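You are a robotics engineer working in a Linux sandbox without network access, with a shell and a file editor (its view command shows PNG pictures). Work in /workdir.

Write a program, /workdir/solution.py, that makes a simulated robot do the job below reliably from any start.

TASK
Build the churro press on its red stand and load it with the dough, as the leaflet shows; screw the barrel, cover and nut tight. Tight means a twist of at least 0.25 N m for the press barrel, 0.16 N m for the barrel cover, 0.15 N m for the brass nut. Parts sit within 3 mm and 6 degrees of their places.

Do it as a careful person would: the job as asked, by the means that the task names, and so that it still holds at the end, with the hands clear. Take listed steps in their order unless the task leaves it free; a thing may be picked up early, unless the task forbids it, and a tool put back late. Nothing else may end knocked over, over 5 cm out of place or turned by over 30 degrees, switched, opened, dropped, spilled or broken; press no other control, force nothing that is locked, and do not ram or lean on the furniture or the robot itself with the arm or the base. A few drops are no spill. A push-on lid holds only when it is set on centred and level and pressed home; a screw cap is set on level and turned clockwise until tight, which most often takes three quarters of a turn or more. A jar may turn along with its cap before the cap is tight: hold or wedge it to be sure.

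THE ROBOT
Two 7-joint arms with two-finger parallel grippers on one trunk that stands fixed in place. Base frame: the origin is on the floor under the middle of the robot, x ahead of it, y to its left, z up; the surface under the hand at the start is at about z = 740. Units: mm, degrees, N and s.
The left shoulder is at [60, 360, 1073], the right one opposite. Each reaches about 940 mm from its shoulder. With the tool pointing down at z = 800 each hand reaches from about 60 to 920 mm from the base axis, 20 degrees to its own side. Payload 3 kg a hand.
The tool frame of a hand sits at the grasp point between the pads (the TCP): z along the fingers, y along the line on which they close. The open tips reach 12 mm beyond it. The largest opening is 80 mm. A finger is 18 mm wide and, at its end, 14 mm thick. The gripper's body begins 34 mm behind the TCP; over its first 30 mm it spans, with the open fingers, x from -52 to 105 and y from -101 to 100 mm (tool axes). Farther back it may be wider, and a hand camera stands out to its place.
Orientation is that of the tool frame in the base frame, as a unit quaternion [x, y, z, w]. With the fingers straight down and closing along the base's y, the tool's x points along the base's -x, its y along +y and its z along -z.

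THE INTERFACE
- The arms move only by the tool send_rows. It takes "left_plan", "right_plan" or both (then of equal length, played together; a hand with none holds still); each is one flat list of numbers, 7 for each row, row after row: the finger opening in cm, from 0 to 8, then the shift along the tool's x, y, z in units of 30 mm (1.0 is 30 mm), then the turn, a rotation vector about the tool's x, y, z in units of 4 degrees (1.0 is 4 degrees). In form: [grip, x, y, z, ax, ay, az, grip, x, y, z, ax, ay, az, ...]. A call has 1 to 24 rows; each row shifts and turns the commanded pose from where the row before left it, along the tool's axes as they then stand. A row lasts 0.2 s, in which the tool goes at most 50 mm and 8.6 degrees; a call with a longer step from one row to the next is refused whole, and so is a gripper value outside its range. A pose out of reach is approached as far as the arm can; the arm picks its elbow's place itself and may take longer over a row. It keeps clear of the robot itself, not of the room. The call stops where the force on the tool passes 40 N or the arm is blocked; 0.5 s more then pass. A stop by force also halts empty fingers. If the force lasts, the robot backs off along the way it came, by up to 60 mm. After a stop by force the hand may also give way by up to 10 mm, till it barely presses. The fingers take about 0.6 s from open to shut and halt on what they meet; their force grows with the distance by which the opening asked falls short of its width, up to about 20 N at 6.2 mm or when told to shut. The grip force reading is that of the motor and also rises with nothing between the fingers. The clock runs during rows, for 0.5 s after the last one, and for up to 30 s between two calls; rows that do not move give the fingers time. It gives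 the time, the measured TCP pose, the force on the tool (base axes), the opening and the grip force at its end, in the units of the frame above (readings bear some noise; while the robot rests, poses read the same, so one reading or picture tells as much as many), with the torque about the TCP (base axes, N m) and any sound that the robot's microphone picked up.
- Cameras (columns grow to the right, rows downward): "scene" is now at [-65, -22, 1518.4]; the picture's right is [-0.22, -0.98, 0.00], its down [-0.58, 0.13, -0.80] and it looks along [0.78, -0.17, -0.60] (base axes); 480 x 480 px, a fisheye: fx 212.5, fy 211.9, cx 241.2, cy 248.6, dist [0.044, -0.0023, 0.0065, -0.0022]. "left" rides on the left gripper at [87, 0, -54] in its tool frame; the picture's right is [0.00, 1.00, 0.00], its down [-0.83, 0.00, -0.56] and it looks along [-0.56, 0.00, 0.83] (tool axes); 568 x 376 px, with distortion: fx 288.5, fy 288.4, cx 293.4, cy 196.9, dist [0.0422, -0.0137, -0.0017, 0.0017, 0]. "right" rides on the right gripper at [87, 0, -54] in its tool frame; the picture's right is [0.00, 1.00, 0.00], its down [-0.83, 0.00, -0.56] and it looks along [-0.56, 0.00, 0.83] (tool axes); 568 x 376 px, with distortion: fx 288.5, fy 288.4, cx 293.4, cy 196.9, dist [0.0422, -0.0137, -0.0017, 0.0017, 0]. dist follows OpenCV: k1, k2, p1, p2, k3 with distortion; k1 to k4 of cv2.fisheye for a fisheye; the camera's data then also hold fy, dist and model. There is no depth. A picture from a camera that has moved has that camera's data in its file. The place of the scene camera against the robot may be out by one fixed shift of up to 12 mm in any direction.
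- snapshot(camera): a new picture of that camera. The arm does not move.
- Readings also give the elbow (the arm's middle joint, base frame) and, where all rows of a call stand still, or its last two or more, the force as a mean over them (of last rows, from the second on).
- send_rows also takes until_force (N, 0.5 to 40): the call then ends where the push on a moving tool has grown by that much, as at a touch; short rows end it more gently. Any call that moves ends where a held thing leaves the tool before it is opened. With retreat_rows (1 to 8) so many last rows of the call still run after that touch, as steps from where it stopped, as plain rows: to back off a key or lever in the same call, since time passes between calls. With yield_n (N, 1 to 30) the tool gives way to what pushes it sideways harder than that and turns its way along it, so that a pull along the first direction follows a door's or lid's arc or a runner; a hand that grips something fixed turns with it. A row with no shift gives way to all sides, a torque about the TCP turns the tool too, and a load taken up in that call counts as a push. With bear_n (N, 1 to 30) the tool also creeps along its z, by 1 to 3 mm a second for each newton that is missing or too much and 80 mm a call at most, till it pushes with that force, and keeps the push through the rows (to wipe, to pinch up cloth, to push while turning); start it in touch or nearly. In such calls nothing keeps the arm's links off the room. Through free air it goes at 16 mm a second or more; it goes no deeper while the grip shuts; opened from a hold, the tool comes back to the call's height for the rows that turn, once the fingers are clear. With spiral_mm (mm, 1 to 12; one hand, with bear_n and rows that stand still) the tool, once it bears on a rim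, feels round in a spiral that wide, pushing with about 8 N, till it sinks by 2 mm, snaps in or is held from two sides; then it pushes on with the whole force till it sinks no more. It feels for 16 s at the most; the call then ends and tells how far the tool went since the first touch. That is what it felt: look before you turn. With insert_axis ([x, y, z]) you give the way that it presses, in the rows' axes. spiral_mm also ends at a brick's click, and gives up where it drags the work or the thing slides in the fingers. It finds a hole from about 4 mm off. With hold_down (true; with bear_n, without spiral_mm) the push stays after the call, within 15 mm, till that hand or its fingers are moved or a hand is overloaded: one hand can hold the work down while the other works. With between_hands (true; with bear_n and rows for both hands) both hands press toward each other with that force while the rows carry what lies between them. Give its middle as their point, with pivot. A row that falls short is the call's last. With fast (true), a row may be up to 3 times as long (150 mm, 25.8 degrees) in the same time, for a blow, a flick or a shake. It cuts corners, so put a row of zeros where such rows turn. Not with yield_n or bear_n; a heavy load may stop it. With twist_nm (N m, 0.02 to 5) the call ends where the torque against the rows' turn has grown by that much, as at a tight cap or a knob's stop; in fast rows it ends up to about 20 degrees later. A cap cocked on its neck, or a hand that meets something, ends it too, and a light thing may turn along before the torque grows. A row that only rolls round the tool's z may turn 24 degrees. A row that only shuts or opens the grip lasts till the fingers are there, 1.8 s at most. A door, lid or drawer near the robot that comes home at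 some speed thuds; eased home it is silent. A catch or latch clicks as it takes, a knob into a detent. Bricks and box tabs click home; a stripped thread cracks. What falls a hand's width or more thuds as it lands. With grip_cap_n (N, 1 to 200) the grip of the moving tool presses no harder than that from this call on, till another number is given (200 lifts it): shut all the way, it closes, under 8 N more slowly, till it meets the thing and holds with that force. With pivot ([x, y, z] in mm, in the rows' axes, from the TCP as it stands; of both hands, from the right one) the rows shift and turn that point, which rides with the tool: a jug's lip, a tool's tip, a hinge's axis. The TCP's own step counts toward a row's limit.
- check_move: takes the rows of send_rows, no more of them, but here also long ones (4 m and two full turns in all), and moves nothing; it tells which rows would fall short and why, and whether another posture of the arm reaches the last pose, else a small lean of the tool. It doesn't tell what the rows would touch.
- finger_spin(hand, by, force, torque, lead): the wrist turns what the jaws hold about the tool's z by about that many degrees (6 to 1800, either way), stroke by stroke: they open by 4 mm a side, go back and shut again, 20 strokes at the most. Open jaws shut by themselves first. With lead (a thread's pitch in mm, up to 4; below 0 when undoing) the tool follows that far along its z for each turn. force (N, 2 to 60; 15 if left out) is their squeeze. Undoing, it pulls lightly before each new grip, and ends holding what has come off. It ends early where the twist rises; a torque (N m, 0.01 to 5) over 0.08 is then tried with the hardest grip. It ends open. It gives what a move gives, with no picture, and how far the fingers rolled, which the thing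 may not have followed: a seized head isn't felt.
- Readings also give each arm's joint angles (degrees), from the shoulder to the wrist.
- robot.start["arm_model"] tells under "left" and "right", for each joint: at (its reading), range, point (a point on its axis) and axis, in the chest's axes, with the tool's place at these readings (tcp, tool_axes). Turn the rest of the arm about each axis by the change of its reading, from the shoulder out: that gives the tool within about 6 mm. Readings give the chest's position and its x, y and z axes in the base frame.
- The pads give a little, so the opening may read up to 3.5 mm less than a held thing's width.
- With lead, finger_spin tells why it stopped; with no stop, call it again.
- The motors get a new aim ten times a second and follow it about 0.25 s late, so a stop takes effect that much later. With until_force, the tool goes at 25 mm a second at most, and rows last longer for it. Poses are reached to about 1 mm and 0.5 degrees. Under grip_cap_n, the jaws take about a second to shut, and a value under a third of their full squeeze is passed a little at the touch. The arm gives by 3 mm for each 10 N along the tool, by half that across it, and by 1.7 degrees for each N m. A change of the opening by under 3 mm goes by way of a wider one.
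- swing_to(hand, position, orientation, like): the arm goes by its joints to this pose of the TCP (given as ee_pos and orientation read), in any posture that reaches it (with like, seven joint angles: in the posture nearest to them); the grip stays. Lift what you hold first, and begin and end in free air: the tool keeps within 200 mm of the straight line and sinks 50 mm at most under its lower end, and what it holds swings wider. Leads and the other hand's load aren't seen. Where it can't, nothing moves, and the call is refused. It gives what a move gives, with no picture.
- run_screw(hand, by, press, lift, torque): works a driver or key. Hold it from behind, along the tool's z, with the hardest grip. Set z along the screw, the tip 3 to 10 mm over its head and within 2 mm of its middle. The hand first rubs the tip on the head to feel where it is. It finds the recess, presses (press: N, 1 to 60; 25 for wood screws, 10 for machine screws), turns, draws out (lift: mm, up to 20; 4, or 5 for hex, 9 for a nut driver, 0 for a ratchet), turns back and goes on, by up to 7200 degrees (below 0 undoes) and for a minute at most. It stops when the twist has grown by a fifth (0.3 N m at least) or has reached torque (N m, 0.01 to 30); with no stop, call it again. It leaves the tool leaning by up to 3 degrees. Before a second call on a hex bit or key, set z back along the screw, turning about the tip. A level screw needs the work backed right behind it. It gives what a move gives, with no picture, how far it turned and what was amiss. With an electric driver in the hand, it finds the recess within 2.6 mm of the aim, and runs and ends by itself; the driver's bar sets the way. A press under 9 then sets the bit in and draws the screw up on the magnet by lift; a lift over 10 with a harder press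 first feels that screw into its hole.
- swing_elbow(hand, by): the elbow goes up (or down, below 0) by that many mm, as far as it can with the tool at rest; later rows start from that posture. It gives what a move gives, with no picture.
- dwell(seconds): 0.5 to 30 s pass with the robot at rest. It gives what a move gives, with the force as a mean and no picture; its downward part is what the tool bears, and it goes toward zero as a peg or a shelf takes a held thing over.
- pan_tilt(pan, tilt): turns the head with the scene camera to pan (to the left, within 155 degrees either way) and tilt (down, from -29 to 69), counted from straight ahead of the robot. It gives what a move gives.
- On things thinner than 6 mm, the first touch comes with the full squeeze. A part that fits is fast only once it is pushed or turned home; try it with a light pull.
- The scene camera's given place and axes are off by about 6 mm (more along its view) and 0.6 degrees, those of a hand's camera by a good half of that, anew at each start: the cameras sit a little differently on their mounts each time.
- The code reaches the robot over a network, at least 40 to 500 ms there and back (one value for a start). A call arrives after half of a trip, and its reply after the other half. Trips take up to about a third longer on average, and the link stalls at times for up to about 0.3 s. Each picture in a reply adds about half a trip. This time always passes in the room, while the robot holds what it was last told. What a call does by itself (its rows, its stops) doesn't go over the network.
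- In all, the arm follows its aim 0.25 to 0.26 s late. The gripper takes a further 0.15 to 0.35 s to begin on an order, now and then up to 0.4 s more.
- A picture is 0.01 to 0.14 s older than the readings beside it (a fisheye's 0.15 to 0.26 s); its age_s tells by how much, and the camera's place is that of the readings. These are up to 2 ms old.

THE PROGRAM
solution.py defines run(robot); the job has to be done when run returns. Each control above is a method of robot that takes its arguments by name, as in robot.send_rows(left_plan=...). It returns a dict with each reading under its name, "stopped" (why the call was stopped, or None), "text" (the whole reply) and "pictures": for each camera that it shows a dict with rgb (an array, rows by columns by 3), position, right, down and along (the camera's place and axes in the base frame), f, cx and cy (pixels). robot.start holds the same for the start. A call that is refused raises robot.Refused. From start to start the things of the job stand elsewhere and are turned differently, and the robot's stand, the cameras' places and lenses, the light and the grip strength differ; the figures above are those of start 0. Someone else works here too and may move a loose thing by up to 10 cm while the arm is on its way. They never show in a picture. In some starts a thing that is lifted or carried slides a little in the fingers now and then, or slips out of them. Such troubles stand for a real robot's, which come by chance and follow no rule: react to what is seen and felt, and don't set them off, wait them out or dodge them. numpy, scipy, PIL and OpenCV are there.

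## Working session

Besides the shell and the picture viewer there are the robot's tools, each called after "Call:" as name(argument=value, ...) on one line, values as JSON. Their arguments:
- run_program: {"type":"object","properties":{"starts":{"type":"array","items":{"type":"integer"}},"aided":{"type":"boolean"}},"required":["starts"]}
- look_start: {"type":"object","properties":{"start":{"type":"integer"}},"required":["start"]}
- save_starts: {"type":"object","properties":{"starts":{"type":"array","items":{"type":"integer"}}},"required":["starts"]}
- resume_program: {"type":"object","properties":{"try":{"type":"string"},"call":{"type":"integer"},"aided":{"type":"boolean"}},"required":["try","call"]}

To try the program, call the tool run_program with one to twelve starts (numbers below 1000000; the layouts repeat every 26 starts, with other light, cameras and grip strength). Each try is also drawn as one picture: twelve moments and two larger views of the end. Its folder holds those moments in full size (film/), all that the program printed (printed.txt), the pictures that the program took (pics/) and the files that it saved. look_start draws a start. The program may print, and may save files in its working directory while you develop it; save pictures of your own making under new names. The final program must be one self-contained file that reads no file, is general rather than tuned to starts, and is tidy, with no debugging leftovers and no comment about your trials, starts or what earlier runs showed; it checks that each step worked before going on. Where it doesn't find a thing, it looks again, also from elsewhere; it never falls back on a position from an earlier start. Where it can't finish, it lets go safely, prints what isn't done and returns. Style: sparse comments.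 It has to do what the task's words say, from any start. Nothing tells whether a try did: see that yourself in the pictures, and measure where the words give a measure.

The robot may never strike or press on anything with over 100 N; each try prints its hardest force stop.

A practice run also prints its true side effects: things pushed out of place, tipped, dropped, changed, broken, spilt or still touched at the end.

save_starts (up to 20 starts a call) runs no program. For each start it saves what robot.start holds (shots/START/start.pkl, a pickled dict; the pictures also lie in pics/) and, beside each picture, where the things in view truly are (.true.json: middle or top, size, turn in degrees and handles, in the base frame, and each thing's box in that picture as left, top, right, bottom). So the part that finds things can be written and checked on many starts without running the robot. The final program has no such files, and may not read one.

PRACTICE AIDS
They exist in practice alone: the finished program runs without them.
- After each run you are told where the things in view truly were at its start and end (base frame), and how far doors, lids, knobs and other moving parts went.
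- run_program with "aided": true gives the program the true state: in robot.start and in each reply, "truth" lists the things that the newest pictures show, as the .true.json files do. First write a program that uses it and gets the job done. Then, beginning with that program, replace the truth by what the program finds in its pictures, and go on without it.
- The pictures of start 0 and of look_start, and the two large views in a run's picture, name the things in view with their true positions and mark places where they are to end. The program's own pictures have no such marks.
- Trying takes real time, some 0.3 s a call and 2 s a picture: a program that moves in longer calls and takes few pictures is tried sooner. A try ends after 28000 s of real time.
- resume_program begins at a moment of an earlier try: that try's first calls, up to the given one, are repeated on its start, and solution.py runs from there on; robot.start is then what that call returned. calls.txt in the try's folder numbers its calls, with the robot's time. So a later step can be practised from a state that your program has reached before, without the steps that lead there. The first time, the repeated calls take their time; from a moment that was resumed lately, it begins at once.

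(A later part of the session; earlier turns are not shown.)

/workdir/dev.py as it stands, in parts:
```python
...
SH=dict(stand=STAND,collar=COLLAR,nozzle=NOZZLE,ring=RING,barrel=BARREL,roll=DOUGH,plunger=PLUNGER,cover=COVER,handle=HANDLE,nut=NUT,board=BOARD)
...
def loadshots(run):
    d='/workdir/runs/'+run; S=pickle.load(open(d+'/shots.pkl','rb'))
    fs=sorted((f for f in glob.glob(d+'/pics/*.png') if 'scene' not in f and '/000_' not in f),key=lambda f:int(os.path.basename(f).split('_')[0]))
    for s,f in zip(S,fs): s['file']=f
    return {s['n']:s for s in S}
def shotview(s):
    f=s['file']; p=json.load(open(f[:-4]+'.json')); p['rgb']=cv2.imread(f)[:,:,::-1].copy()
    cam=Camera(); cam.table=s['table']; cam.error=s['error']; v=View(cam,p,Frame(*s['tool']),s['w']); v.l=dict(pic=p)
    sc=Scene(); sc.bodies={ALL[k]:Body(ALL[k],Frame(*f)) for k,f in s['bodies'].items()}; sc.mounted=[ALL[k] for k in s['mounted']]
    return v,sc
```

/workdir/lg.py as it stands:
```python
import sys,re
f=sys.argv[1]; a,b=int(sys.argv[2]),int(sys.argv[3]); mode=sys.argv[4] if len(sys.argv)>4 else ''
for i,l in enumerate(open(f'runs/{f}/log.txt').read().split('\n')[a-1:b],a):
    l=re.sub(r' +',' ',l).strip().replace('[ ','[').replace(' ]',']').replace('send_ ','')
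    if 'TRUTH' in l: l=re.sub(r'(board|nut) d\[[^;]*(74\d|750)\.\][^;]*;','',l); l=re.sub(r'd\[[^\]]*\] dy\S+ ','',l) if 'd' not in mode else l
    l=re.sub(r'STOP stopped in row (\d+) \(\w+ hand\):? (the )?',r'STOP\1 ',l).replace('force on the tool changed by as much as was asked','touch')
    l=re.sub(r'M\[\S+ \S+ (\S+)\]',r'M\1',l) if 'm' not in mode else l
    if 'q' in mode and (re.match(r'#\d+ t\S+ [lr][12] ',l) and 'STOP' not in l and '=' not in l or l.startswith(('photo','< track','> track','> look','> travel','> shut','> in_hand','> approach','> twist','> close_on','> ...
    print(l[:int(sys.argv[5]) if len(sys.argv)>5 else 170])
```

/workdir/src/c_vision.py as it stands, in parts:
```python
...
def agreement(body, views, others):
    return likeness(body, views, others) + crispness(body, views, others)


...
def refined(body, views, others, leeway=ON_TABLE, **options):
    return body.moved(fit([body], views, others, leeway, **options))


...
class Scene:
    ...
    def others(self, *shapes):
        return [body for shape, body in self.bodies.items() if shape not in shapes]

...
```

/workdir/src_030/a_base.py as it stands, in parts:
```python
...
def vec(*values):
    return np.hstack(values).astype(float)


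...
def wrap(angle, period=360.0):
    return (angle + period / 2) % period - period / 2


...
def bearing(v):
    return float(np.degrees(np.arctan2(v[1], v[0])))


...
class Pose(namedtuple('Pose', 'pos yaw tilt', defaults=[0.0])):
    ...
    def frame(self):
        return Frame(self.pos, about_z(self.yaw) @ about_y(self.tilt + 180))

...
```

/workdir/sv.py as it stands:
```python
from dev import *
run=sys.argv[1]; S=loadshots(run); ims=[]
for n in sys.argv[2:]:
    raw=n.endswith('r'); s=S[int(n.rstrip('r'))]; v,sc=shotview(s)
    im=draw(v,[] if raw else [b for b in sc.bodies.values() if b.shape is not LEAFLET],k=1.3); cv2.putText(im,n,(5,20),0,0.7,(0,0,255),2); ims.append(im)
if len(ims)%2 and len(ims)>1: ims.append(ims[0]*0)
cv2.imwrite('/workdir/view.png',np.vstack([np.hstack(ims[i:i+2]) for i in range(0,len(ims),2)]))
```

```bash
cd /workdir && export OMP_NUM_THREADS=1 && cat > t_held.py <<'EOF'
from dev import *
name=sys.argv[1]; part=SH[name]
for run in sys.argv[2:]:
    run=os.path.basename(run)
    if not os.path.exists(f'runs/{run}/shots.pkl'): continue
    for n,s in loadshots(run).items():
        if s.get('held')!=part.name: continue
        t=[t for t in s['truth'] if t['name'].split()[-1]==name]
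        if not t: continue
        t=t[0]; v,sc=shotview(s); b=sc.bodies[part]; o=sc.others(part)
        f=refined(b,[v],o,vec(2,2,2,4,4,10),rough=(12,8,5),fine=(3,2,2))
        print(run,n,'grip %d'%wrap(b.frame.yaw-bearing(v.tool.rot[:,1]),180),'before',(b.middle-t['centre']).round(1),'%.1f'%wrap(b.frame.yaw-t['yaw'],180),'A%.2f'%agreement(b,[v],o),'| after',(f.middle-t['centre']).round(1),'%.1f'%wrap(f.frame.yaw-t['yaw'],180),'l%.1f/%d'%(f.frame.lean,t['tilt']),'A%.2f'%agreement(f,[v],o))
EOF
python t_held.py collar runs/024_* runs/029_* runs/030_* runs/031_*; python sv.py 031_start8 57 100
```

```text
024_start12 58 grip 45 before [-0.3  0.3 -0.1] 0.0 A1.08 | after [-0.3  0.5 -0.3] 0.2 l0.7/0 A1.15
024_start15 87 grip -89 before [0.2 0.8 0.1] 0.9 A0.78 | after [ 0.6  0.2 -0.6] 0.3 l0.7/0 A1.05
024_start2 85 grip -89 before [-0.4 -0.9  0.3] 0.1 A0.96 | after [-0.7 -1.2  1. ] 0.2 l0.7/0 A0.98
024_start20 127 grip 44 before [ 0.4 -1.   0.2] 0.1 A0.71 | after [-0.  -1.5  0.7] 0.1 l0.5/0 A0.97
024_start24 55 grip -59 before [-0.  -0.1  0.2] 0.2 A1.04 | after [ 0.1 -0.3 -0.6] 1.2 l2.0/0 A1.01
024_start5 59 grip 44 before [ 0.4 -0.1  0.1] -0.2 A0.85 | after [-0.6  0.8 -0.1] -0.5 l0.2/0 A1.17
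029_start11 50 grip -74 before [0.1 0.3 0.2] 0.4 A0.89 | after [ 0.2  0.3 -1.2] 0.5 l2.6/0 A0.93
029_start11 68 grip -75 before [ 0.6 -1.2 -0.3] 0.1 A0.93 | after [ 0.9 -1.5 -0.3] 0.2 l2.8/0 A0.99
029_start16 54 grip -45 before [-0.4  0.4  0.2] 0.0 A1.07 | after [-0.2  0.1  0.3] 0.3 l0.8/0 A1.05
029_start5 56 grip 44 before [-0.1 -0.3  0.4] -0.1 A0.78 | after [-1.5  0.5  0.2] -0.4 l0.9/1 A1.16
029_start6 99 grip -75 before [ 0.1 -0.2  0.5] -0.0 A0.56 | after [ 2.9 -2.3  1.2] 1.5 l8.9/0 A0.87
030_start11 50 grip -74 before [ 0.5  0.1 -0.5] 0.3 A0.97 | after [ 1.1 -0.2 -1.6] 0.5 l3.6/0 A0.96
030_start11 67 grip -74 before [-0.2 -0.3  0.4] 0.0 A0.94 | after [ 0.2 -1.1 -0.6] 0.5 l4.5/0 A0.94
030_start16 56 grip -45 before [-0.4 -0.6  0.2] -0.0 A1.00 | after [-0.3 -0.8 -0.1] 0.2 l0.6/0 A1.06
030_start16 59 grip -45 before [-0.4  0.1  0. ] -0.2 A1.01 | after [-0.1 -0.2 -0.1] 0.0 l0.7/0 A1.08
030_start5 59 grip 45 before [-0.1 -1.1 -0.3] 0.0 A0.86 | after [-1.3 -0.1 -0.8] -0.2 l0.6/0 A1.17
030_start6 43 grip 59 before [-0.6  0.3  0.3] 0.2 A0.61 | after [ 1.1 -0.9 -0.4] -1.0 l2.4/0 A0.93
031_start10 106 grip 45 before [ 0.1 -0.5 -0.5] 0.1 A1.09 | after [ 0.2 -0.3  0.1] 0.1 l0.9/0 A1.04
031_start14 55 grip -44 before [-0.2 -0.7 -0.4] -0.0 A0.69 | after [ 0.2  0.7 -0.4] 0.2 l0.8/0 A1.07
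031_start18 100 grip -59 before [-0.2  0.4  0. ] -0.1 A0.83 | after [-0.3 -0.3  0.1] 0.2 l0.6/0 A1.02
031_start19 58 grip 44 before [-0.4  0.4 -0.4] -0.0 A0.62 | after [-1.3  1.2 -0.2] -0.1 l0.7/0 A1.03
031_start21 60 grip -44 before [-0.4 -0.5 -0.1] -0.6 A0.81 | after [ 0.1 -0.1 -0.4] -0.7 l1.8/0 A0.95
031_start22 55 grip 15 before [-0.  -0.1  0.2] 0.0 A1.01 | after [0.2 0.4 0.3] 0.0 l1.4/0 A1.05
031_start23 45 grip -74 before [ 1.5 -1.1 -0. ] 0.4 A0.63 | after [ 2.9 -0.5 -1.7] 1.8 l5.4/0 A0.87
031_start25 56 grip 45 before [-0.   0.5 -0. ] 0.5 A0.50 | after [ 0.1 -1.6  0.5] 0.5 l0.6/0 A1.11
031_start3 55 grip -89 before [-0.4  0.2 -0.2] -0.1 A0.98 | after [-0.3 -0.6 -0.2] -0.2 l0.3/0 A1.20
031_start4 57 grip 74 before [ 0.  -0.4  0.2] -0.5 A0.87 | after [-0.7 -0.4  0.4] -0.3 l0.5/0 A1.11
031_start5 59 grip 44 before [-0.3 -0.9 -0.4] -0.4 A0.81 | after [-1.4 -0.  -0.5] -0.6 l0.6/0 A1.17
031_start8 57 grip -44 before [ 1.1 -0.4  1.5] -4.4 A0.63 | after [ 1.5 -0.8 -0.2] 0.3 l0.9/0 A1.12
031_start8 100 grip -74 before [-0.2 -0.4  6.9] -3.6 A0.40 | after [-0.6 -2.6  4.9] 1.7 l6.8/8 A0.59
031_start8 111 grip -74 before [ 0.  -0.1  7.2] 3.2 A0.32 | after [-0.2 -2.5  5.9] 3.0 l2.7/18 A0.44
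031_start8 160 grip 30 before [-1.1  2.8 -0.4] 4.1 A0.48 | after [-1.   0.8  0.3] -0.3 l1.4/3 A1.08
031_start8 171 grip 30 before [-0.6  1.3  0.7] 0.8 A0.33 | after [-1.3  1.5  3.8] 6.0 l4.2/22 A0.71
```

View /workdir/view.png

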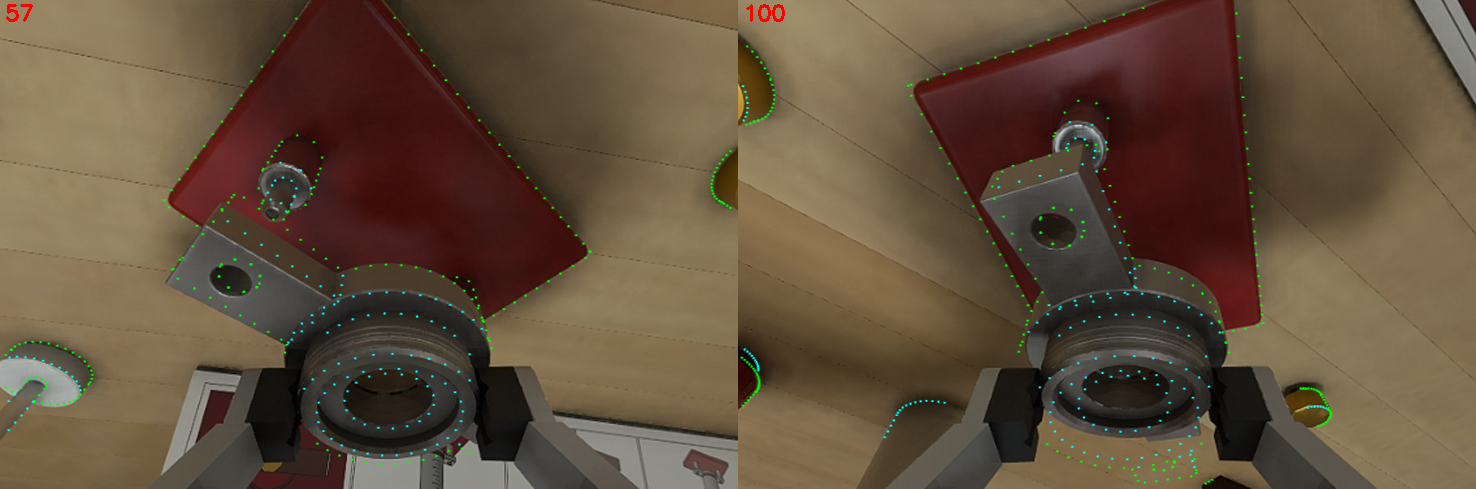

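```bash
cd /workdir && N=$(grep -n "> take press barrel" runs/031_start14/log.txt | head -1 | cut -d: -f1); python lg.py 031_start14 $((N+6)) $((N+112)) dm 230
```

```text
> track press barrel
< track True
TRUTH ring d[0.6 -0.3 -0.] dy0 T[620. 21. 801.] y-88 t0;
< approach Move(0.1 right ([746.8 -7.8 829.] y-45.0 t0.0) o80 None)
> close_on Move(0.1 right ([746.8 -7.8 829.] y-45.0 t0.0) o80 None) <press barrel [746.8 -7.8 797.] y-6 l0.0>
#99 t202.3 r1 ([746.7 -7.3 877.8] y-44.9 t0.2) F[-0.9 -0.7 0.] M[-0.01 0.01 0.02] w80.1
#100 t205.3 r11 ([746.7 -7.7 829.1] y-44.9 t0.2) F[1.1 0.1 0.8] M[0.01 -0.01 0.02] w80.1 until_force=7
> shut right <press barrel [746.8 -7.8 797.] y-6 l0.0>
#101 t207.2 r1 ([747.2 -7.9 829.1] y-44.9 t0.2) F[0.4 0.2 0.4] M[0.02 -0.02 0.01] w57.4
#102 t209.1 r6 ([747. -8.3 877.4] y-44.9 t0.2) F[0. -0.1 -1.9] M[0.01 0.00 0.01] w57.4
< take right
> insert right
> approach stand
> travel right ([620.3 20.4 931.1] y220.0 t0.2)
#103 t214.8 r24 ([678.3 6.8 933.] y99.0 t-0.0) F[-0.2 -1.1 -2.5] M[-0.04 -0.03 0.00] w57.5
#104 t219.1 r18 ([620.3 19.9 929.9] y219.9 t-0.0) F[-0.2 0.8 -2.8] M[0.00 0.02 0.00] w57.5
#105 t220.8 swing r ([620.6 20.8 931.] y220.0 t0.1) F[-0.1 -1. -2.8] M[0.06 -0.01 0.01] w57.5 j [7. 35. 32. 96. -22. 55. -173.]
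#106 t222.4 swing r ([620.8 20.6 931.4] y219.9 t0.1) F[0.7 -0.2 -2.5] M[0.01 -0.04 0.03] w57.5 j [25. 31. 11. 96. -7. 53. -182.]
> look right stand
photo #107 right j [25. 31. 11. 96. -7. 53. -182.]
> track_press
< track_press True
TRUTH ring d[0.7 -0.6 -0.] dy0 T[620. 21. 801.] y-88 t0; barrel d[-0.9 -0.3 1.3] dy0 T[622. 21. 888.] y167 t0;
> travel right ([620.3 20.1 941.1] y220.0 t0.2)
#108 t224.6 r2 ([621.4 20.3 942.] y219.9 t0.2) F[-0.7 -0.2 -1.3] M[-0.02 0.00 0.01] w57.5
#109 t225.7 swing r ([620.3 20.3 941.7] y219.9 t0.1) F[-0.1 0.3 -2.9] M[-0.02 0.03 -0.01] w57.5 j [28. 30. 7. 96. -5. 54. -183.]
> look right stand
photo #110 right j [28. 30. 7. 96. -5. 54. -183.]
> track_press
< track_press True
TRUTH ring d[0.6 -0.9 -0.] dy0 T[620. 21. 801.] y-88 t0; barrel d[-0.4 -0.6 1.6] dy0 T[621. 21. 898.] y167 t0;
< approach Move(0.3 right ([620.3 19.9 909.1] y220.0 t0.2) o75 -60)
> lower Move(0.3 right ([620.3 19.9 909.1] y220.0 t0.2) o75 -60)
#111 t227.7 r1 ([620.2 20.2 930.4] y220.0 t0.1) F[-0.2 -0.3 -2.] M[-0.01 -0.03 -0.02] w57.5
#112 t230.7 r15 ([619.7 19.8 910.6] y219.9 t-0.2) F[-2.4 -0.6 -1.3] M[0.16 0.35 0.01] w56.8 until_force=4 STOP11 touch; the commanded pose now
#113 t232.0 r5 ([619.6 19.4 910.5] y219.9 t-0.0) F[-2.4 -0.7 -2.1] M[0.10 0.33 -0.04] w56.8 until_force=4 STOP3 touch; the commanded pose now l
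> wiggle
#114 t237.7 r24 ([619.6 20. 910.8] y220.1 t0.3) F[-3. 2.4 -1.6] M[0.43 0.38 0.00] w56.8
#115 t239.1 r5 ([620. 20.3 910.9] y220.1 t0.0) F[-1.7 0.8 -1.4] M[0.26 0.21 0.01] w56.8 until_force=4 STOP3 touch; the commanded pose now l
#116 t240.6 r5 ([620. 20.2 910.9] y220.1 t0.0) F[-2.5 0. -1.9] M[0.27 0.36 0.00] w56.8 until_force=4 STOP3 touch; the commanded pose now l
< lower True
#117 t241.6 r1 ([619.7 20.6 911.] y220.1 t0.2) F[-4.4 2.2 -2.] M[0.47 0.54 -0.02] w56.8
> stroke right press barrel -60
#118 t247.2 r24 ([620.3 19.8 909.3] y53.3 t0.6) F[-2.1 0.5 2.4] M[-0.03 0.45 0.02] w56.8 twist_nm=0.33
#119 t251.4 r17 ([618.7 19.2 909.1] y-60.0 t-0.4) F[-3.3 -0.9 -3.5] M[0.04 0.34 0.00] w56.8 twist_nm=0.33
< stroke False
> tighten press barrel
> screw press barrel 1.8e+03
> grip_to_turn press barrel 30
> clear_press
> at_press [450. 520. 1100.]
< at_press False
> at_press [620. 20.2 909.3]
< at_press True
> let_go right 69.8 958
#120 t253.5 r1 ([619.9 20.9 910.] y-60.3 t-0.7) F[-0.8 2.9 -3.8] M[0.29 -0.02 -0.01] w69.9
#121 t255.3 r5 ([619.8 19.1 957.6] y-60.2 t-1.1) F[0. 0.9 -5.1] M[0.00 -0.01 0.00] w70.5
> travel left ([620.6 20.1 945.] y60.0 t-0.0)
#122 t259.1 r15 ([446.6 -518.3 1102.5] y-0.0 t-0.9) F[-0.2 -0.6 -4.8] M[0.06 0.03 -0.01] w70.3
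#123 t260.5 swing r ([450.5 -520.2 1099.] y0.0 t-0.2) F[0.1 -0.4 -3.6] M[0.03 -0.03 -0.06] w70.3 j [32. -35. -47. 137. -26. 70. -0.]
#124 t262.1 swing r ([449.7 -520.1 1098.2] y0.0 t-0.1) F[0.1 0.1 -3.9] M[0.02 0.00 -0.01] w70.3 j [11. -27. -30. 138. -14. 66. -10.]
#125 t263.6 swing r ([449.8 -520.2 1098.2] y-0.0 t-0.2) F[-0.3 -1.3 -4.7] M[0.04 0.00 0.01] w70.3 j [-9. -24. -12. 139. -5. 65. -18.]
#126 t264.7 swing r ([449.9 -519.9 1098.3] y0.0 t-0.1) F[-0.6 0.4 -5.] M[0.02 0.02 0.01] w70.3 j [-15. -24. -7. 139. -3. 64. -20.]
#127 t268.8 l16 ([618.5 19.9 945.8] y59.8 t-0.1) F[-0.9 1. 0.8] M[-0.01 -0.01 0.03] w70.5
#128 t270.2 swing l ([620.6 20.3 945.4] y60.3 t0.1) F[0.6 0.5 -0.3] M[0.02 0.01 -0.01] w70.5 j [24. 26. 8. 101. -4. 53. 94.]
> look left stand
photo #129 left j [24. 26. 8. 101. -4. 53. 94.]
> track_press
< track_press True
TRUTH collar d[169.6 546.5 -190.] dy-60 T[451. -526. 989.] y-30 t1; ring d[169.6 546.5 -190.] dy0 T[451. -526. 991.] y-28 t1; barrel d[170.6 546.5 -194.] dy0 T[450. -526. 1055.] y-54 t1;
> close_on Move(0.3 left ([620.6 20.5 895.6] y60.0 t-0.0) o71 -220) <press barrel [620.6 20.5 861.] y90 l0.0>
#130 t271.7 l1 ([620.5 20.2 945.2] y60.3 t0.1) F[-0.3 0.8 -0.4] M[-0.03 -0.04 0.03] w70.5
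#131 t274.6 l11 ([620.6 20.7 895.3] y60.3 t0.1) F[-0.7 0.2 0.1] M[0.01 0.00 0.03] w70.5 until_force=7
> shut left <press barrel [620.6 20.5 861.] y90 l0.0>
#132 t276.2 l1 ([620.7 20.5 895.5] y60.3 t0.1) F[-0.5 0.5 0.1] M[-0.01 0.00 0.00] w0.2
! shut the fingers closed on 0 mm instead of on the press barrel
! close_on the fingers closed on 0 mm instead of on the press barrel
! grip_to_turn the fingers closed on 0 mm instead of on the press barrel
! screw the fingers closed on 0 mm instead of on the press barrel
! tighten the fingers closed on 0 mm instead of on the press barrel
! step the fingers closed on 0 mm instead of on the press barrel
> recover press barrel
> free_hands
> at_press [620.6 20.5 895.6]
< at_press True
> let_go left 13.2 958
#133 t277.5 l1 ([620.8 20.5 895.4] y60.3 t0.1) F[0.5 0.3 0.9] M[0.00 -0.01 0.02] w13.1
#134 t279.4 l6 ([621.9 20.8 957.1] y60.3 t0.1) F[-0.6 -0.5 -0.1] M[-0.02 0.02 0.02] w13.1
> at_press [620.6 20.5 861.]
< at_press True
> inspect press barrel
> photographs left [([620.6 20.5 989.] y68.8 t0.0) ([620.6 20.5 989.] y-31.2 t0.0) ([620.6 20.5 989.] y-131.2 t0.0)]
> travel left ([620.6 20.5 989.] y68.8 t0.0)
#135 t281.0 l4 ([621.5 21.1 988.7] y68.8 t0.1) F[0.4 -0.3 0.2] M[-0.02 0.04 0.03] w80.1
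#136 t282.0 swing l ([621. 20. 989.4] y68.8 t0.1) F[-0.1 -0.7 0.5] M[0.00 -0.04 0.03] w80.1 j [26. 23. 6. 99. -3. 58. 102.]
photo #137 left j [26. 23. 6. 99. -3. 58. 102.]
> travel left ([620.6 20.5 989.] y-31.2 t0.0)
#138 t286.3 l16 ([620.4 20.4 988.2] y-31.0 t0.1) F[-0.1 -0.2 0.3] M[0.03 0.00 0.02] w80.1
#139 t287.7 swing l ([620.5 20.5 988.9] y-31.4 t0.0) F[0.4 0.3 0.7] M[0.02 0.00 -0.04] w80.1 j [23. 23. 9. 100. -4. 58. 2.]
photo #140 left j [23. 23. 9. 100. -4. 58. 2.]
> travel left ([620.6 20.5 989.] y-131.2 t0.0)
#141 t291.9 l16 ([621. 20.6 988.9] y-131.2 t0.2) F[-0.4 0. 0.3] M[-0.01 0.02 0.00] w80.1
#142 t293.2 swing l ([620.4 20.4 988.6] y-131.1 t0.1) F[-0.1 -0.3 0.] M[-0.01 -0.02 0.01] w80.1 j [23. 23. 9. 100. -4. 58. -97.]
photo #143 left j [23. 23. 9. 100. -4. 58. -97.]
> track_press
< track_press True
> find_on_press press barrel []
```

```bash
cd /workdir && for r in 031_start5 024_start5 036_start5; do N=$(grep -n "> take brass nut" runs/$r/log.txt | head -1 | cut -d: -f1); python lg.py $r $((N+8)) $((N+48)) dm 200 | grep -v "^[<>] \(track\|look\|approach\|travel\|at_press\)" | head -24; echo; done; python sv.py 031_start14 107r 110r
```

```text
TRUTH roll d[0. -3.1 -0.] dy0 T[751. 14. 851.] y68 t0; handle d[0. -0.1 0.] dy0 T[751. 11. 995.] y110 t0; 
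> close_on Move(0.8 right ([655.7 -378.7 757.2] y105.0 t-12.0) o49 None) <brass nut [655.7 -378.7 749.] y-0 l0.0>
#309 t634.2 r1 ([656. -378.6 792.7] y105.0 t-12.1) F[-0.8 -0.7 -0.1] M[-0.02 -0.02 -0.02] w49.7
#310 t636.4 r8 ([655. -378.4 757.4] y105.0 t-12.1) F[0.8 0.9 -0.2] M[-0.01 0.02 -0.01] w49.7 until_force=7
> shut right <brass nut [655.7 -378.7 749.] y-0 l0.0>
#311 t638.1 r1 ([655.2 -378.3 757.6] y105.0 t-12.1) F[0.3 0.4 0.3] M[0.02 0.00 0.00] w25.2
#312 t639.8 r5 ([654.7 -379.3 793.3] y105.0 t-12.1) F[0.1 1.4 -0.6] M[-0.01 -0.01 -0.01] w25.2
< take right
> insert right
#313 t645.6 r23 ([751.9 12.4 1052.2] y109.8 t-12.1) F[0.4 0.4 -0.7] M[0.01 0.01 0.00] w25.2
#314 t646.4 swing r ([750.8 11.2 1052.9] y109.8 t-12.1) F[-0.5 0.4 -0.9] M[0.02 -0.03 0.01] w25.2 j [20. 54. 14. 39. 1. 86. -82.]
photo #315 right j [20. 54. 14. 39. 1. 86. -82.]
TRUTH roll d[-0. -3.1 -0.] dy0 T[751. 14. 851.] y68 t0; handle d[-0. -0.1 0.] dy0 T[751. 11. 995.] y110 t0;
> lower Move(0.5 right ([750.8 11.3 1025.4] y110.0 t-12.1) o38 -50)
#316 t647.5 r1 ([749.9 11.5 1044.3] y109.8 t-12.1) F[-0.6 -0.3 -0.7] M[0.01 -0.02 -0.04] w25.2
#317 t650.7 r14 ([750.8 11. 1025.8] y109.8 t-12.0) F[-0.1 0.2 -0.1] M[-0.01 -0.03 -0.03] w25.2 until_force=4 STOP13 touch; the commanded pose now
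#318 t652.2 r4 ([750.7 11.2 1025.7] y110.1 t-12.2) F[-0.2 0.2 0.5] M[0.03 -0.02 0.01] w25.2 until_force=4 STOP4 touch; the commanded pose now l
< lower True
#319 t652.9 r1 ([750.9 10.6 1025.8] y110.0 t-12.3) F[0.4 0.4 0.] M[0.09 0.02 -0.05] w25.2
> stroke right brass nut -50
#320 t658.3 r24 ([751. 11.5 1025.3] y-50.1 t-12.3) F[0.7 -0.7 -0.2] M[-0.01 0.01 -0.02] w25.2 twist_nm=0.17
< stroke False
> tighten_nut
> screw brass nut 1.89e+03

TRUTH roll d[-0.9 -3.6 -0.] dy0 T[752. 14. 851.] y43 t0; handle d[-0.9 -0.6 0.] dy-0 T[752. 11. 995.] y110 t0; 
> close_on Move(0.8 right ([655.6 -378.6 757.2] y105.0 t-12.0) o49 None) <brass nut [655.6 -378.6 749.] y-0 l0.0>
#313 t639.0 r1 ([656.3 -378.5 792.2] y104.8 t-11.8) F[0.1 0.4 0.] M[0.01 0.05 0.00] w49.5
#314 t641.2 r8 ([655.9 -378.6 756.2] y104.8 t-11.8) F[-0.3 0.2 -1.] M[-0.02 0.00 0.02] w49.5 until_force=7
> shut right <brass nut [655.6 -378.6 749.] y-0 l0.0>
#315 t643.0 r1 ([655.8 -378.5 756.1] y104.8 t-11.8) F[-0.2 0.6 -0.2] M[-0.03 -0.02 0.01] w25.3
#316 t644.6 r5 ([655.7 -379.1 791.4] y104.8 t-11.8) F[-0.5 0.1 -0.8] M[-0.02 0.00 -0.04] w25.3
< take right
> insert right
#317 t650.6 r23 ([752.7 11.6 1051.1] y109.9 t-11.9) F[-0.5 0.4 -1.3] M[0.00 0.00 0.01] w25.3
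#318 t651.4 swing r ([751.1 11. 1052.4] y109.9 t-11.9) F[0. -0.1 0.1] M[0.01 0.00 0.02] w25.3 j [20. 54. 14. 41. 1. 84. -82.]
photo #319 right j [20. 54. 14. 41. 1. 84. -82.]
TRUTH roll d[-0.9 -3.5 -0.] dy0 T[752. 14. 851.] y43 t0; handle d[-0.9 -0.5 0.] dy0 T[752. 11. 995.] y110 t0;
> lower Move(0.5 right ([751. 10.6 1023.9] y110.0 t-11.8) o38 -50)
#320 t652.5 r1 ([750.4 10.4 1040.8] y109.9 t-11.9) F[0.2 -0.6 -1.5] M[0.00 0.01 0.00] w25.3
#321 t655.8 r14 ([751.3 11. 1024.1] y109.9 t-11.8) F[0. 0. -0.2] M[0.00 0.00 0.01] w25.3 until_force=4 STOP14 touch; the commanded pose now
#322 t657.1 r4 ([751.7 10.6 1024.1] y110.0 t-12.0) F[0.9 1.5 0.2] M[-0.01 -0.03 -0.02] w25.3 until_force=4 STOP4 touch; the commanded pose now l
< lower True
#323 t657.9 r1 ([752.2 10.7 1024.3] y109.8 t-11.7) F[0.2 1.2 0.] M[0.06 0.00 0.01] w25.3
> stroke right brass nut -50
#324 t663.0 r23 ([752.1 10.3 1023.9] y-49.7 t-11.7) F[1.8 1.8 1.1] M[0.10 -0.14 0.00] w25.3 twist_nm=0.23
< stroke False
> tighten_nut
> screw brass nut 1.89e+03

TRUTH handle d[-0.5 -0.6 0.] dy-0 T[751. 10. 995.] y20 t0;
> close_on Move(1.2 right ([655.7 -379. 757.2] y15.0 t12.0) o49 None) <brass nut [655.7 -379. 749.] y-0 l0.0>
#353 t707.5 r1 ([655.6 -378.5 792.3] y15.0 t12.1) F[1.1 0. -0.4] M[0.01 0.00 -0.02] w49.5
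#354 t709.6 r8 ([655. -378.5 757.2] y15.0 t12.1) F[-0.5 0. -0.2] M[-0.05 -0.01 0.02] w49.5 until_force=7
> shut right <brass nut [655.7 -379. 749.] y-0 l0.0>
#355 t711.3 r1 ([655.1 -378.5 757.4] y15.0 t11.9) F[0.5 0.7 -0.6] M[0.00 0.02 0.01] w25.2
#356 t712.9 r5 ([655.3 -378.6 792.5] y15.0 t11.9) F[0.6 -0.6 -0.2] M[0.00 0.03 0.00] w25.2
< take right
> insert right
#357 t718.4 r24 ([723.5 -95.9 1014.7] y156.3 t11.9) F[-0.2 -0.2 -0.4] M[0.00 -0.04 0.01] w25.2
#358 t721.1 r10 ([750.6 9.5 1052.6] y209.7 t12.1) F[-0.3 -0.2 -1.8] M[0.01 0.02 -0.01] w25.2
#359 t722.4 swing r ([751. 9.8 1052.8] y210.3 t11.9) F[0.8 0.4 -0.4] M[0.00 -0.02 0.00] w25.2 j [17. 40. 16. 67. -12. 62. -177.]
#360 t723.5 swing r ([750.7 9.9 1052.7] y210.2 t11.9) F[0.1 -0.4 -0.6] M[0.03 0.02 0.03] w25.2 j [24. 39. 7. 67. -4. 62. -180.]
photo #361 right j [24. 39. 7. 67. -4. 62. -180.]
TRUTH handle d[-0.5 -0. 0.] dy-0 T[751. 10. 995.] y20 t0;
> lower Move(0.9 right ([750.9 10.2 1025.2] y210.0 t11.9) o38 130)
#362 t724.6 r1 ([750.8 10.2 1044.1] y210.2 t11.9) F[-0.7 0.4 0.7] M[-0.01 -0.01 -0.08] w25.2
#363 t727.8 r14 ([750.8 10.5 1025.4] y210.2 t11.9) F[0.9 -0.2 0.2] M[0.03 -0.05 -0.02] w25.2 until_force=4 STOP14 touch; the commanded pose now
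#364 t729.2 r4 ([750.3 10.5 1025.4] y209.8 t12.0) F[1. 0.1 0.7] M[0.02 -0.04 0.00] w25.2 until_force=4 STOP4 touch; the commanded pose now l
< lower True
#365 t729.9 r1 ([750.3 10.5 1025.4] y209.7 t12.0) F[-0.1 -0.7 0.] M[0.02 -0.05 0.00] w25.2
> stroke right brass nut 130
#366 t733.1 r13 ([750.9 9.3 1025.1] y130.0 t11.9) F[1. 0.3 0.8] M[0.03 -0.13 0.01] w25.2 twist_nm=0.17
< stroke False
```

View /workdir/view.png

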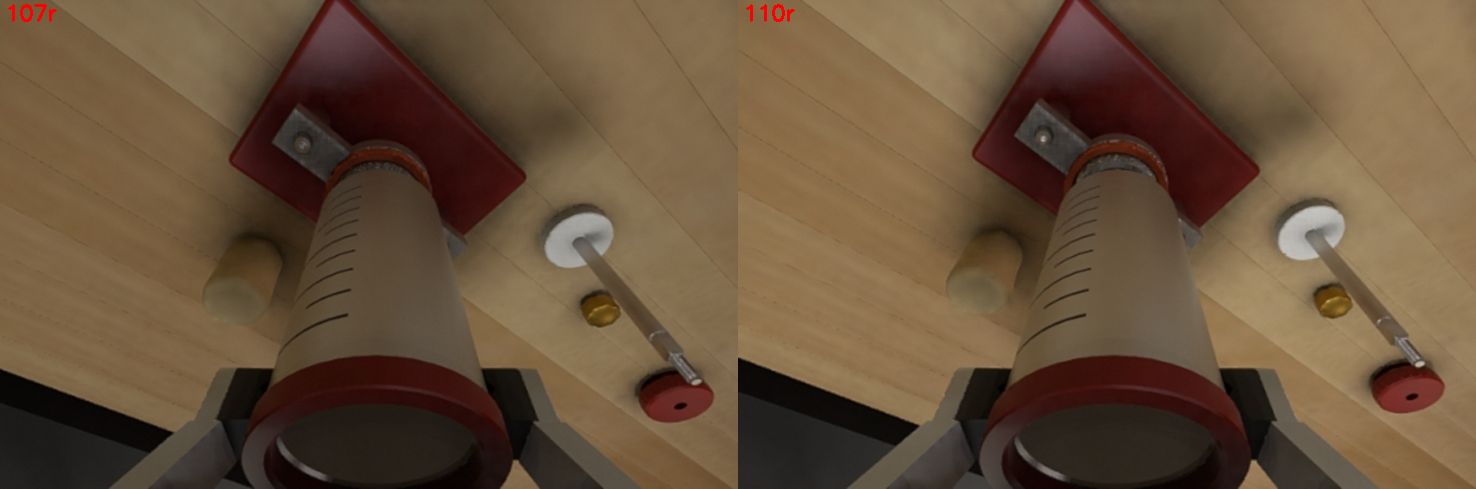

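```bash
cd /workdir && for r in 031_start5 024_start5; do N=$(grep -n "> tighten_nut" runs/$r/log.txt | head -1 | cut -d: -f1); python lg.py $r $((N)) $((N+42)) dm 200 | grep -v "^[<>] \(track\|look\|approach\|travel\|at_press\)" | head -34; echo; done
cat > solution.py <<'EOF'
import numpy as np
def show(robot, r, tag):
    s = robot.snapshot(camera='right')
    print(tag, r.get('right_ee_pos'), r.get('right_force'), r.get('right_wrist_torque'), r.get('right_opening'), r.get('right_grip_force'), [l for l in r['text'].split('\n') if 'heard' in l or 'stop' in l], [(t['name'].split()[-1], t['centre'], t['tilt']) for t in s.get('truth') or [] if t['name'].split()[-1] in ('barrel', 'collar')])
def run(robot):
    show(robot, robot.start, 'start')
    show(robot, robot.send_rows(right_plan=[7, 0, 0, 0, 0, 0, 0] * 4), 'open70')
    show(robot, robot.send_rows(right_plan=[7, 0, 0, -0.2, 0, 0, 0] + [7, 0, 0, 0, 0, 0, 0] * 3), 'up6')
    show(robot, robot.send_rows(right_plan=[7, 0, 0, 0.2, 0, 0, 0] + [7, 0, 0, 0, 0, 0, 0] * 3), 'down6')
    show(robot, robot.send_rows(right_plan=[8, 0, 0, 0, 0, 0, 0] * 4), 'open80')
    show(robot, robot.send_rows(right_plan=[8, 0, 0, 0.2, 0, 0, 0] + [8, 0, 0, 0, 0, 0, 0] * 3), 'down6')
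    show(robot, robot.send_rows(right_plan=[8, 0, 0, -0.4, 0, 0, 0] + [8, 0, 0, 0, 0, 0, 0] * 3), 'up12')
EOF
```

```text
> tighten_nut
> screw brass nut 1.89e+03
> grip_to_turn brass nut 30
> clear_press
> let_go right 38.2 1.06e+03
#321 t660.0 r1 ([751. 11.5 1025.3] y-50.1 t-12.3) F[-0.5 0. -0.3] M[0.03 0.01 0.00] w38.3
#322 t661.5 r5 ([750.9 10.8 1060.2] y-50.1 t-12.3) F[-0.5 -0.2 -0.5] M[0.02 -0.03 0.00] w38.3
#323 t665.4 r16 ([453.2 -521.4 1099.3] y0.2 t-0.1) F[-0.3 0.3 0.5] M[0.02 0.00 -0.02] w38.3
#324 t666.7 swing r ([450.1 -520.4 1099.7] y0.1 t-0.2) F[-1.2 -0.4 0.2] M[-0.01 -0.02 0.01] w38.3 j [5. -26. -24. 138. -11. 66. -13.]
#325 t668.0 swing r ([450.4 -520. 1099.7] y0.1 t-0.2) F[-0.3 0.4 0.] M[-0.05 -0.02 0.01] w38.3 j [-14. -24. -8. 138. -3. 65. -20.]
#326 t672.1 l17 ([750.8 10.6 1050.] y60.1 t0.1) F[0. 0.7 0.7] M[0.01 0.01 -0.01] w38.2
#327 t673.2 swing l ([750.8 10.9 1047.] y60.0 t0.2) F[0. 0. 0.] M[0.04 0.01 0.00] w38.2 j [24. 50. 7. 46. -5. 84. 88.]
photo #328 left j [24. 50. 7. 46. -5. 84. 88.]
TRUTH roll d[0.2 -3.1 -0.] dy0 T[751. 14. 851.] y67 t0; handle d[0.2 -0.1 0.] dy9 T[751. 11. 995.] y101 t0; nut d[0.2 -0.1 -6.] dy0 T[751. 11. 1017.] y-145 t0;
> close_on Move(0.7 left ([751.2 10.9 1019.2] y60.0 t-0.0) o38 -210) <brass nut [751.2 10.9 1011.] y66 l0.0>
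#329 t674.2 l1 ([751. 10.9 1047.1] y60.1 t0.2) F[1.2 0.2 -0.5] M[0.01 0.01 0.01] w38.2
#330 t676.1 l7 ([752. 11.4 1019.4] y60.1 t0.2) F[-0.9 -0.2 -0.1] M[0.01 0.00 -0.01] w38.2 until_force=7
> shut left <brass nut [751.2 10.9 1011.] y66 l0.0>
#331 t677.3 l1 ([752.1 11. 1018.3] y60.1 t0.2) F[0.4 -0.5 0.3] M[-0.04 -0.07 0.00] w24.0
< grip_to_turn Move(0.7 left ([751.2 10.9 1019.2] y60.0 t-0.0) o38 -210)
> stroke left brass nut -210
#332 t682.2 l18 ([752.2 11. 1018.8] y-210.0 t-0.1) F[0.6 1.6 0.9] M[0.19 -0.03 0.00] w23.8 twist_nm=0.17
< stroke False
> regrip Move(0.7 left ([751.2 10.9 1019.2] y60.0 t-0.0) o38 -210) brass nut
#333 t686.6 l17 ([751.3 10.6 1019.8] y60.3 t-0.3) F[0.1 0.6 -1.] M[0.05 0.01 -0.01] w39.0
> shut left <brass nut [751.2 10.9 1011.] y66 l0.0>
#334 t687.6 l1 ([751.6 10.6 1020.3] y60.3 t-0.3) F[1.4 -0.1 0.2] M[-0.02 -0.05 -0.04] w23.8
> stroke left brass nut -210
#335 t691.8 l18 ([750.6 11. 1019.2] y-210.0 t0.0) F[1.7 2.4 -0.7] M[0.20 -0.14 0.00] w23.9 twist_nm=0.17
< stroke False
> regrip Move(0.7 left ([751.2 10.9 1019.2] y60.0 t-0.0) o38 -210) brass nut
#336 t696.1 l17 ([750.8 10.8 1020.] y60.0 t-0.1) F[0.4 0.5 -2.] M[0.06 0.01 0.01] w38.7
> shut left <brass nut [751.2 10.9 1011.] y66 l0.0>
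#337 t697.3 l1 ([751. 10.7 1020.5] y59.8 t-0.1) F[1.4 -0.8 0.4] M[0.03 -0.07 -0.01] w23.8

> tighten_nut
> screw brass nut 1.89e+03
> grip_to_turn brass nut 30
> clear_press
> let_go right 38.3 1.06e+03
#325 t665.6 r6 ([751.1 9.9 1060.] y-49.6 t-11.7) F[-0.2 -0.3 -1.2] M[0.01 0.03 0.01] w38.2
#326 t669.5 r16 ([453.2 -520.7 1104.1] y0.0 t0.1) F[0.5 0.1 0.8] M[0.00 0.02 0.01] w38.2
#327 t670.9 swing r ([449.6 -520.1 1099.6] y-0.1 t0.1) F[-0.5 0.5 -0.1] M[0.04 -0.01 -0.01] w38.2 j [5. -26. -24. 138. -12. 66. -12.]
#328 t672.2 swing r ([450.1 -519.8 1100.] y-0.1 t0.1) F[1.3 0.7 -0.3] M[0.02 -0.03 -0.02] w38.2 j [-15. -23. -7. 138. -3. 65. -20.]
#329 t676.4 l17 ([752.7 11.2 1049.9] y60.3 t0.1) F[-0.2 0.1 -0.1] M[0.01 0.02 -0.04] w38.7
#330 t677.5 swing l ([750.7 10.3 1046.8] y60.2 t-0.0) F[-0.4 -1.3 -0.5] M[0.01 0.02 -0.01] w38.7 j [24. 50. 7. 46. -5. 84. 89.]
photo #331 left j [24. 50. 7. 46. -5. 84. 89.]
TRUTH roll d[-0.7 -3.4 -0.] dy0 T[752. 14. 851.] y42 t0; handle d[0.3 0.6 0.] dy5 T[751. 10. 995.] y105 t0; nut d[0.3 0.6 -6.] dy0 T[751. 10. 1017.] y-144 t0;
> close_on Move(0.7 left ([751.3 10.6 1019.2] y60.0 t-0.0) o38 -210) <brass nut [751.3 10.6 1011.] y66 l0.0>
#332 t678.6 l1 ([751. 10.7 1047.] y60.2 t0.1) F[0.2 0.1 0.1] M[0.03 -0.03 -0.01] w38.7
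#333 t680.6 l7 ([751.9 10.9 1019.6] y60.2 t0.1) F[0. 0.5 -0.1] M[-0.03 0.01 0.02] w38.7 until_force=7
> shut left <brass nut [751.3 10.6 1011.] y66 l0.0>
#334 t681.7 l1 ([751.9 11. 1018.2] y60.2 t0.1) F[-0.7 1.1 -0.3] M[0.04 0.04 -0.02] w23.6
< grip_to_turn Move(0.7 left ([751.3 10.6 1019.2] y60.0 t-0.0) o38 -210)
> stroke left brass nut -210
#335 t686.7 l18 ([751.8 10.7 1018.6] y-210.0 t-0.1) F[-0.2 0.7 0.1] M[-0.04 0.05 0.02] w23.6 twist_nm=0.23
< stroke False
> regrip Move(0.7 left ([751.3 10.6 1019.2] y60.0 t-0.0) o38 -210) brass nut
#336 t691.0 l17 ([752.3 11. 1019.9] y60.0 t0.2) F[-0.2 -0.2 -1.6] M[-0.08 -0.02 -0.02] w38.6
#337 t691.8 swing l ([752.2 11. 1019.9] y59.7 t0.2) F[0.5 -0.4 -2.5] M[-0.04 -0.04 0.01] w38.6 j [25. 50. 4. 50. -3. 80. 88.]
> shut left <brass nut [751.3 10.6 1011.] y66 l0.0>
#338 t693.0 l1 ([751.8 11. 1019.7] y59.7 t0.1) F[-0.6 0.3 0.8] M[0.02 0.05 -0.02] w23.9
> stroke left brass nut -210
#339 t697.2 l18 ([750.8 10.4 1018.8] y-210.0 t-0.2) F[0. -1.3 -0.6] M[-0.06 0.00 0.00] w23.8 twist_nm=0.23
< stroke False
> regrip Move(0.7 left ([751.3 10.6 1019.2] y60.0 t-0.0) o38 -210) brass nut
#340 t701.5 l17 ([751.4 10.2 1020.1] y60.0 t-0.0) F[1.1 0.1 -1.9] M[0.04 -0.03 -0.02] w38.8
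> shut left <brass nut [751.3 10.6 1011.] y66 l0.0>
#341 t702.7 l1 ([751.2 10.4 1020.5] y60.0 t-0.2) F[0.5 0.3 0.2] M[0.06 0.02 0.01] w23.8
```

Call:
resume_program(try="031_start14", call=119, aided=true)

```text
start 14: the program ran to its end; ended at 263 s after 13 calls; force stops 0; side effects: press barrel is still touched; picture: runs/037_start14/film.png
truly, at the start (base frame, mm): press stand middle [620.0, 20.0, 772.0], turned -90.0 degrees; nozzle collar middle [544.0, 229.0, 753.0], turned -93.0 degrees; star nozzle middle [764.0, 372.0, 747.0], turned 91.0 degrees; sealing ring middle [363.0, 115.0, 743.0], turned -48.0 degrees; dough roll middle [497.0, 46.0, 769.0], turned 77.0 degrees; press plunger middle [671.0, -127.0, 808.0], turned 138.0 degrees; wooden handle middle [449.0, -142.0, 747.0], turned 136.0 degrees; press barrel middle [746.0, -8.0, 797.0], turned -96.0 degrees; barrel cover middle [625.0, -354.0, 752.0], turned 61.0 degrees; brass nut middle [643.0, -202.0, 750.0], turned -23.0 degrees; dough board middle [660.0, 320.0, 746.0], turned -90.0 degrees
truly, at the end (base frame, mm): press stand middle [620.0, 20.0, 772.0], turned -90.0 degrees; nozzle collar middle [619.0, 19.0, 805.0], turned -90.0 degrees; star nozzle middle [618.0, 18.0, 821.0], turned 90.0 degrees; sealing ring middle [619.0, 18.0, 807.0], turned -89.0 degrees; dough roll middle [497.0, 46.0, 769.0], turned 77.0 degrees; press plunger middle [671.0, -127.0, 808.0], turned 138.0 degrees; wooden handle middle [449.0, -142.0, 747.0], turned 136.0 degrees; press barrel middle [614.0, 17.0, 871.0], turned -113.0 degrees; barrel cover middle [625.0, -354.0, 752.0], turned 61.0 degrees; churro press leaflet middle [930.0, -56.0, 873.0], turned -97.0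 degrees; dough board middle [660.0, 320.0, 746.0], turned -90.0 degrees
start [618.7, 20.1, 909.4] [-3.1, 1.5, -4.8] [0.15, 0.35, -0.03] 57.3 27.2 [] [('collar', [620.0, 19.0, 800.0], 1), ('barrel', [619.0, 20.0, 866.0], 1)]
open70 [619.0, 20.6, 908.6] [1.4, 2.8, -3.1] [0.19, -0.09, 0.02] 69.7 0.0 [] [('collar', [619.0, 19.0, 800.0], 3), ('barrel', [616.0, 19.0, 866.0], 3)]
up6 [619.3, 20.7, 914.1] [0.3, 3.0, -5.5] [0.39, -0.03, 0.0] 69.7 0.1 [] [('collar', [619.0, 19.0, 805.0], 3), ('barrel', [616.0, 18.0, 872.0], 3)]
down6 [619.6, 20.7, 909.0] [-0.7, 2.3, -3.6] [0.35, 0.0, -0.01] 69.8 0.0 [] [('collar', [619.0, 19.0, 800.0], 3), ('barrel', [616.0, 18.0, 867.0], 3)]
open80 [620.0, 21.5, 908.8] [1.5, 3.0, -0.7] [0.09, -0.1, -0.02] 79.5 0.0 [] [('collar', [619.0, 19.0, 801.0], 5), ('barrel', [614.0, 18.0, 867.0], 5)]
down6 [620.7, 22.2, 908.4] [-1.1, 4.9, 5.1] [0.12, 0.18, -0.09] 79.6 0.1 [] [('collar', [619.0, 19.0, 800.0], 5), ('barrel', [614.0, 18.0, 867.0], 5)]
up12 [620.4, 20.9, 913.1] [1.0, 3.9, -6.7] [0.51, -0.13, 0.0] 79.5 0.0 [] [('collar', [619.0, 19.0, 805.0], 5), ('barrel', [614.0, 17.0, 871.0], 5)]
```

```bash
cd /workdir && cat > solution.py <<'EOF'
import numpy as np
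def show(robot, r, tag):
    s = robot.snapshot(camera='right')
    print(tag, r.get('right_ee_pos'), r.get('right_force'), r.get('right_wrist_torque'), r.get('right_opening'), [l[:60] for l in r['text'].split('\n') if 'heard' in l or 'stop' in l], [(t['name'].split()[-1], t['centre'], t['tilt']) for t in s.get('truth') or [] if t['name'].split()[-1] in ('barrel',)])
def run(robot):
    still = lambda g: [g, 0, 0, 0, 0, 0, 0] * 3
    show(robot, robot.send_rows(right_plan=[7, 0, 0, 0, 0, 0, 0] * 4), 'open70')
    for k in range(5):
        show(robot, robot.send_rows(right_plan=[7, 0, 0, 0.1, 0, 0, 0] + still(7)), 'down3')
    for k in range(3):
        show(robot, robot.send_rows(right_plan=[7, 0, 0, -0.2, 0, 0, 0] + still(7)), 'up6')
EOF
python - <<'EOF'
import cv2,glob
f=sorted(glob.glob('/workdir/runs/037_start14/pics/*right.png'))
print(len(f))
ims=[cv2.resize(cv2.imread(x)[230:376,100:470],None,fx=3.5,fy=3.5,interpolation=cv2.INTER_CUBIC) for x in (f[1],f[2])]
import numpy as np
cv2.imwrite('/workdir/view.png',np.clip(np.vstack(ims).astype(float)**0.8*4.2,0,255))
EOF
```

```text
7[ WARN:0@0.546] global loadsave.cpp:1063 imwrite_ Unsupported depth image for selected encoder is fallbacked to CV_8U.
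```

Call:
resume_program(try="031_start14", call=119, aided=true)

```text
start 14: the program ran to its end; ended at 266 s after 18 calls; force stops 0; side effects: press barrel is still touched; picture: runs/038_start14/film.png
truly, at the start (base frame, mm): press stand middle [620.0, 20.0, 772.0], turned -90.0 degrees; nozzle collar middle [544.0, 229.0, 753.0], turned -93.0 degrees; star nozzle middle [764.0, 372.0, 747.0], turned 91.0 degrees; sealing ring middle [363.0, 115.0, 743.0], turned -48.0 degrees; dough roll middle [497.0, 46.0, 769.0], turned 77.0 degrees; press plunger middle [671.0, -127.0, 808.0], turned 138.0 degrees; wooden handle middle [449.0, -142.0, 747.0], turned 136.0 degrees; press barrel middle [746.0, -8.0, 797.0], turned -96.0 degrees; barrel cover middle [625.0, -354.0, 752.0], turned 61.0 degrees; brass nut middle [643.0, -202.0, 750.0], turned -23.0 degrees; dough board middle [660.0, 320.0, 746.0], turned -90.0 degrees
truly, at the end (base frame, mm): press stand middle [620.0, 20.0, 772.0], turned -90.0 degrees; nozzle collar middle [619.0, 19.0, 801.0], turned -90.0 degrees; sealing ring middle [619.0, 18.0, 803.0], turned -90.0 degrees; dough roll middle [497.0, 46.0, 769.0], turned 77.0 degrees; press plunger middle [671.0, -127.0, 808.0], turned 138.0 degrees; wooden handle middle [449.0, -142.0, 747.0], turned 136.0 degrees; press barrel middle [616.0, 18.0, 868.0], turned -114.0 degrees; barrel cover middle [625.0, -354.0, 752.0], turned 61.0 degrees; churro press leaflet middle [930.0, -56.0, 873.0], turned -97.0 degrees; dough board middle [660.0, 320.0, 746.0], turned -90.0 degrees
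open70 [620.1, 21.1, 909.9] [-0.3, 2.4, -3.1] [0.31, 0.01, -0.02] 70.0 [] [('barrel', [616.0, 19.0, 867.0], 3)]
down3 [619.8, 21.1, 908.7] [0.0, 4.2, 0.4] [0.14, 0.06, -0.04] 69.9 [] [('barrel', [616.0, 19.0, 866.0], 3)]
down3 [619.8, 21.3, 908.5] [-1.1, 3.6, 5.5] [0.03, 0.22, -0.06] 69.9 [] [('barrel', [616.0, 19.0, 866.0], 3)]
down3 [620.6, 21.9, 908.1] [-1.5, 3.2, 10.2] [-0.06, 0.38, -0.01] 70.0 [] [('barrel', [617.0, 19.0, 866.0], 3)]
down3 [620.9, 22.0, 908.0] [-3.0, 2.8, 14.0] [-0.11, 0.54, -0.04] 70.4 [] [('barrel', [617.0, 19.0, 866.0], 3)]
down3 [621.4, 21.9, 908.2] [-3.9, 2.9, 22.0] [-0.19, 0.76, -0.06] 70.5 [] [('barrel', [617.0, 19.0, 866.0], 2)]
up6 [619.8, 21.8, 908.2] [-2.5, 4.4, 10.3] [-0.08, 0.34, -0.06] 70.0 [] [('barrel', [616.0, 19.0, 866.0], 3)]
up6 [619.5, 21.4, 908.5] [-0.7, 6.2, 1.1] [0.14, 0.1, 0.0] 69.8 [] [('barrel', [616.0, 19.0, 866.0], 3)]
up6 [619.7, 20.7, 910.5] [0.4, 4.9, -7.2] [0.39, -0.06, 0.0] 69.8 [] [('barrel', [616.0, 18.0, 868.0], 3)]
```

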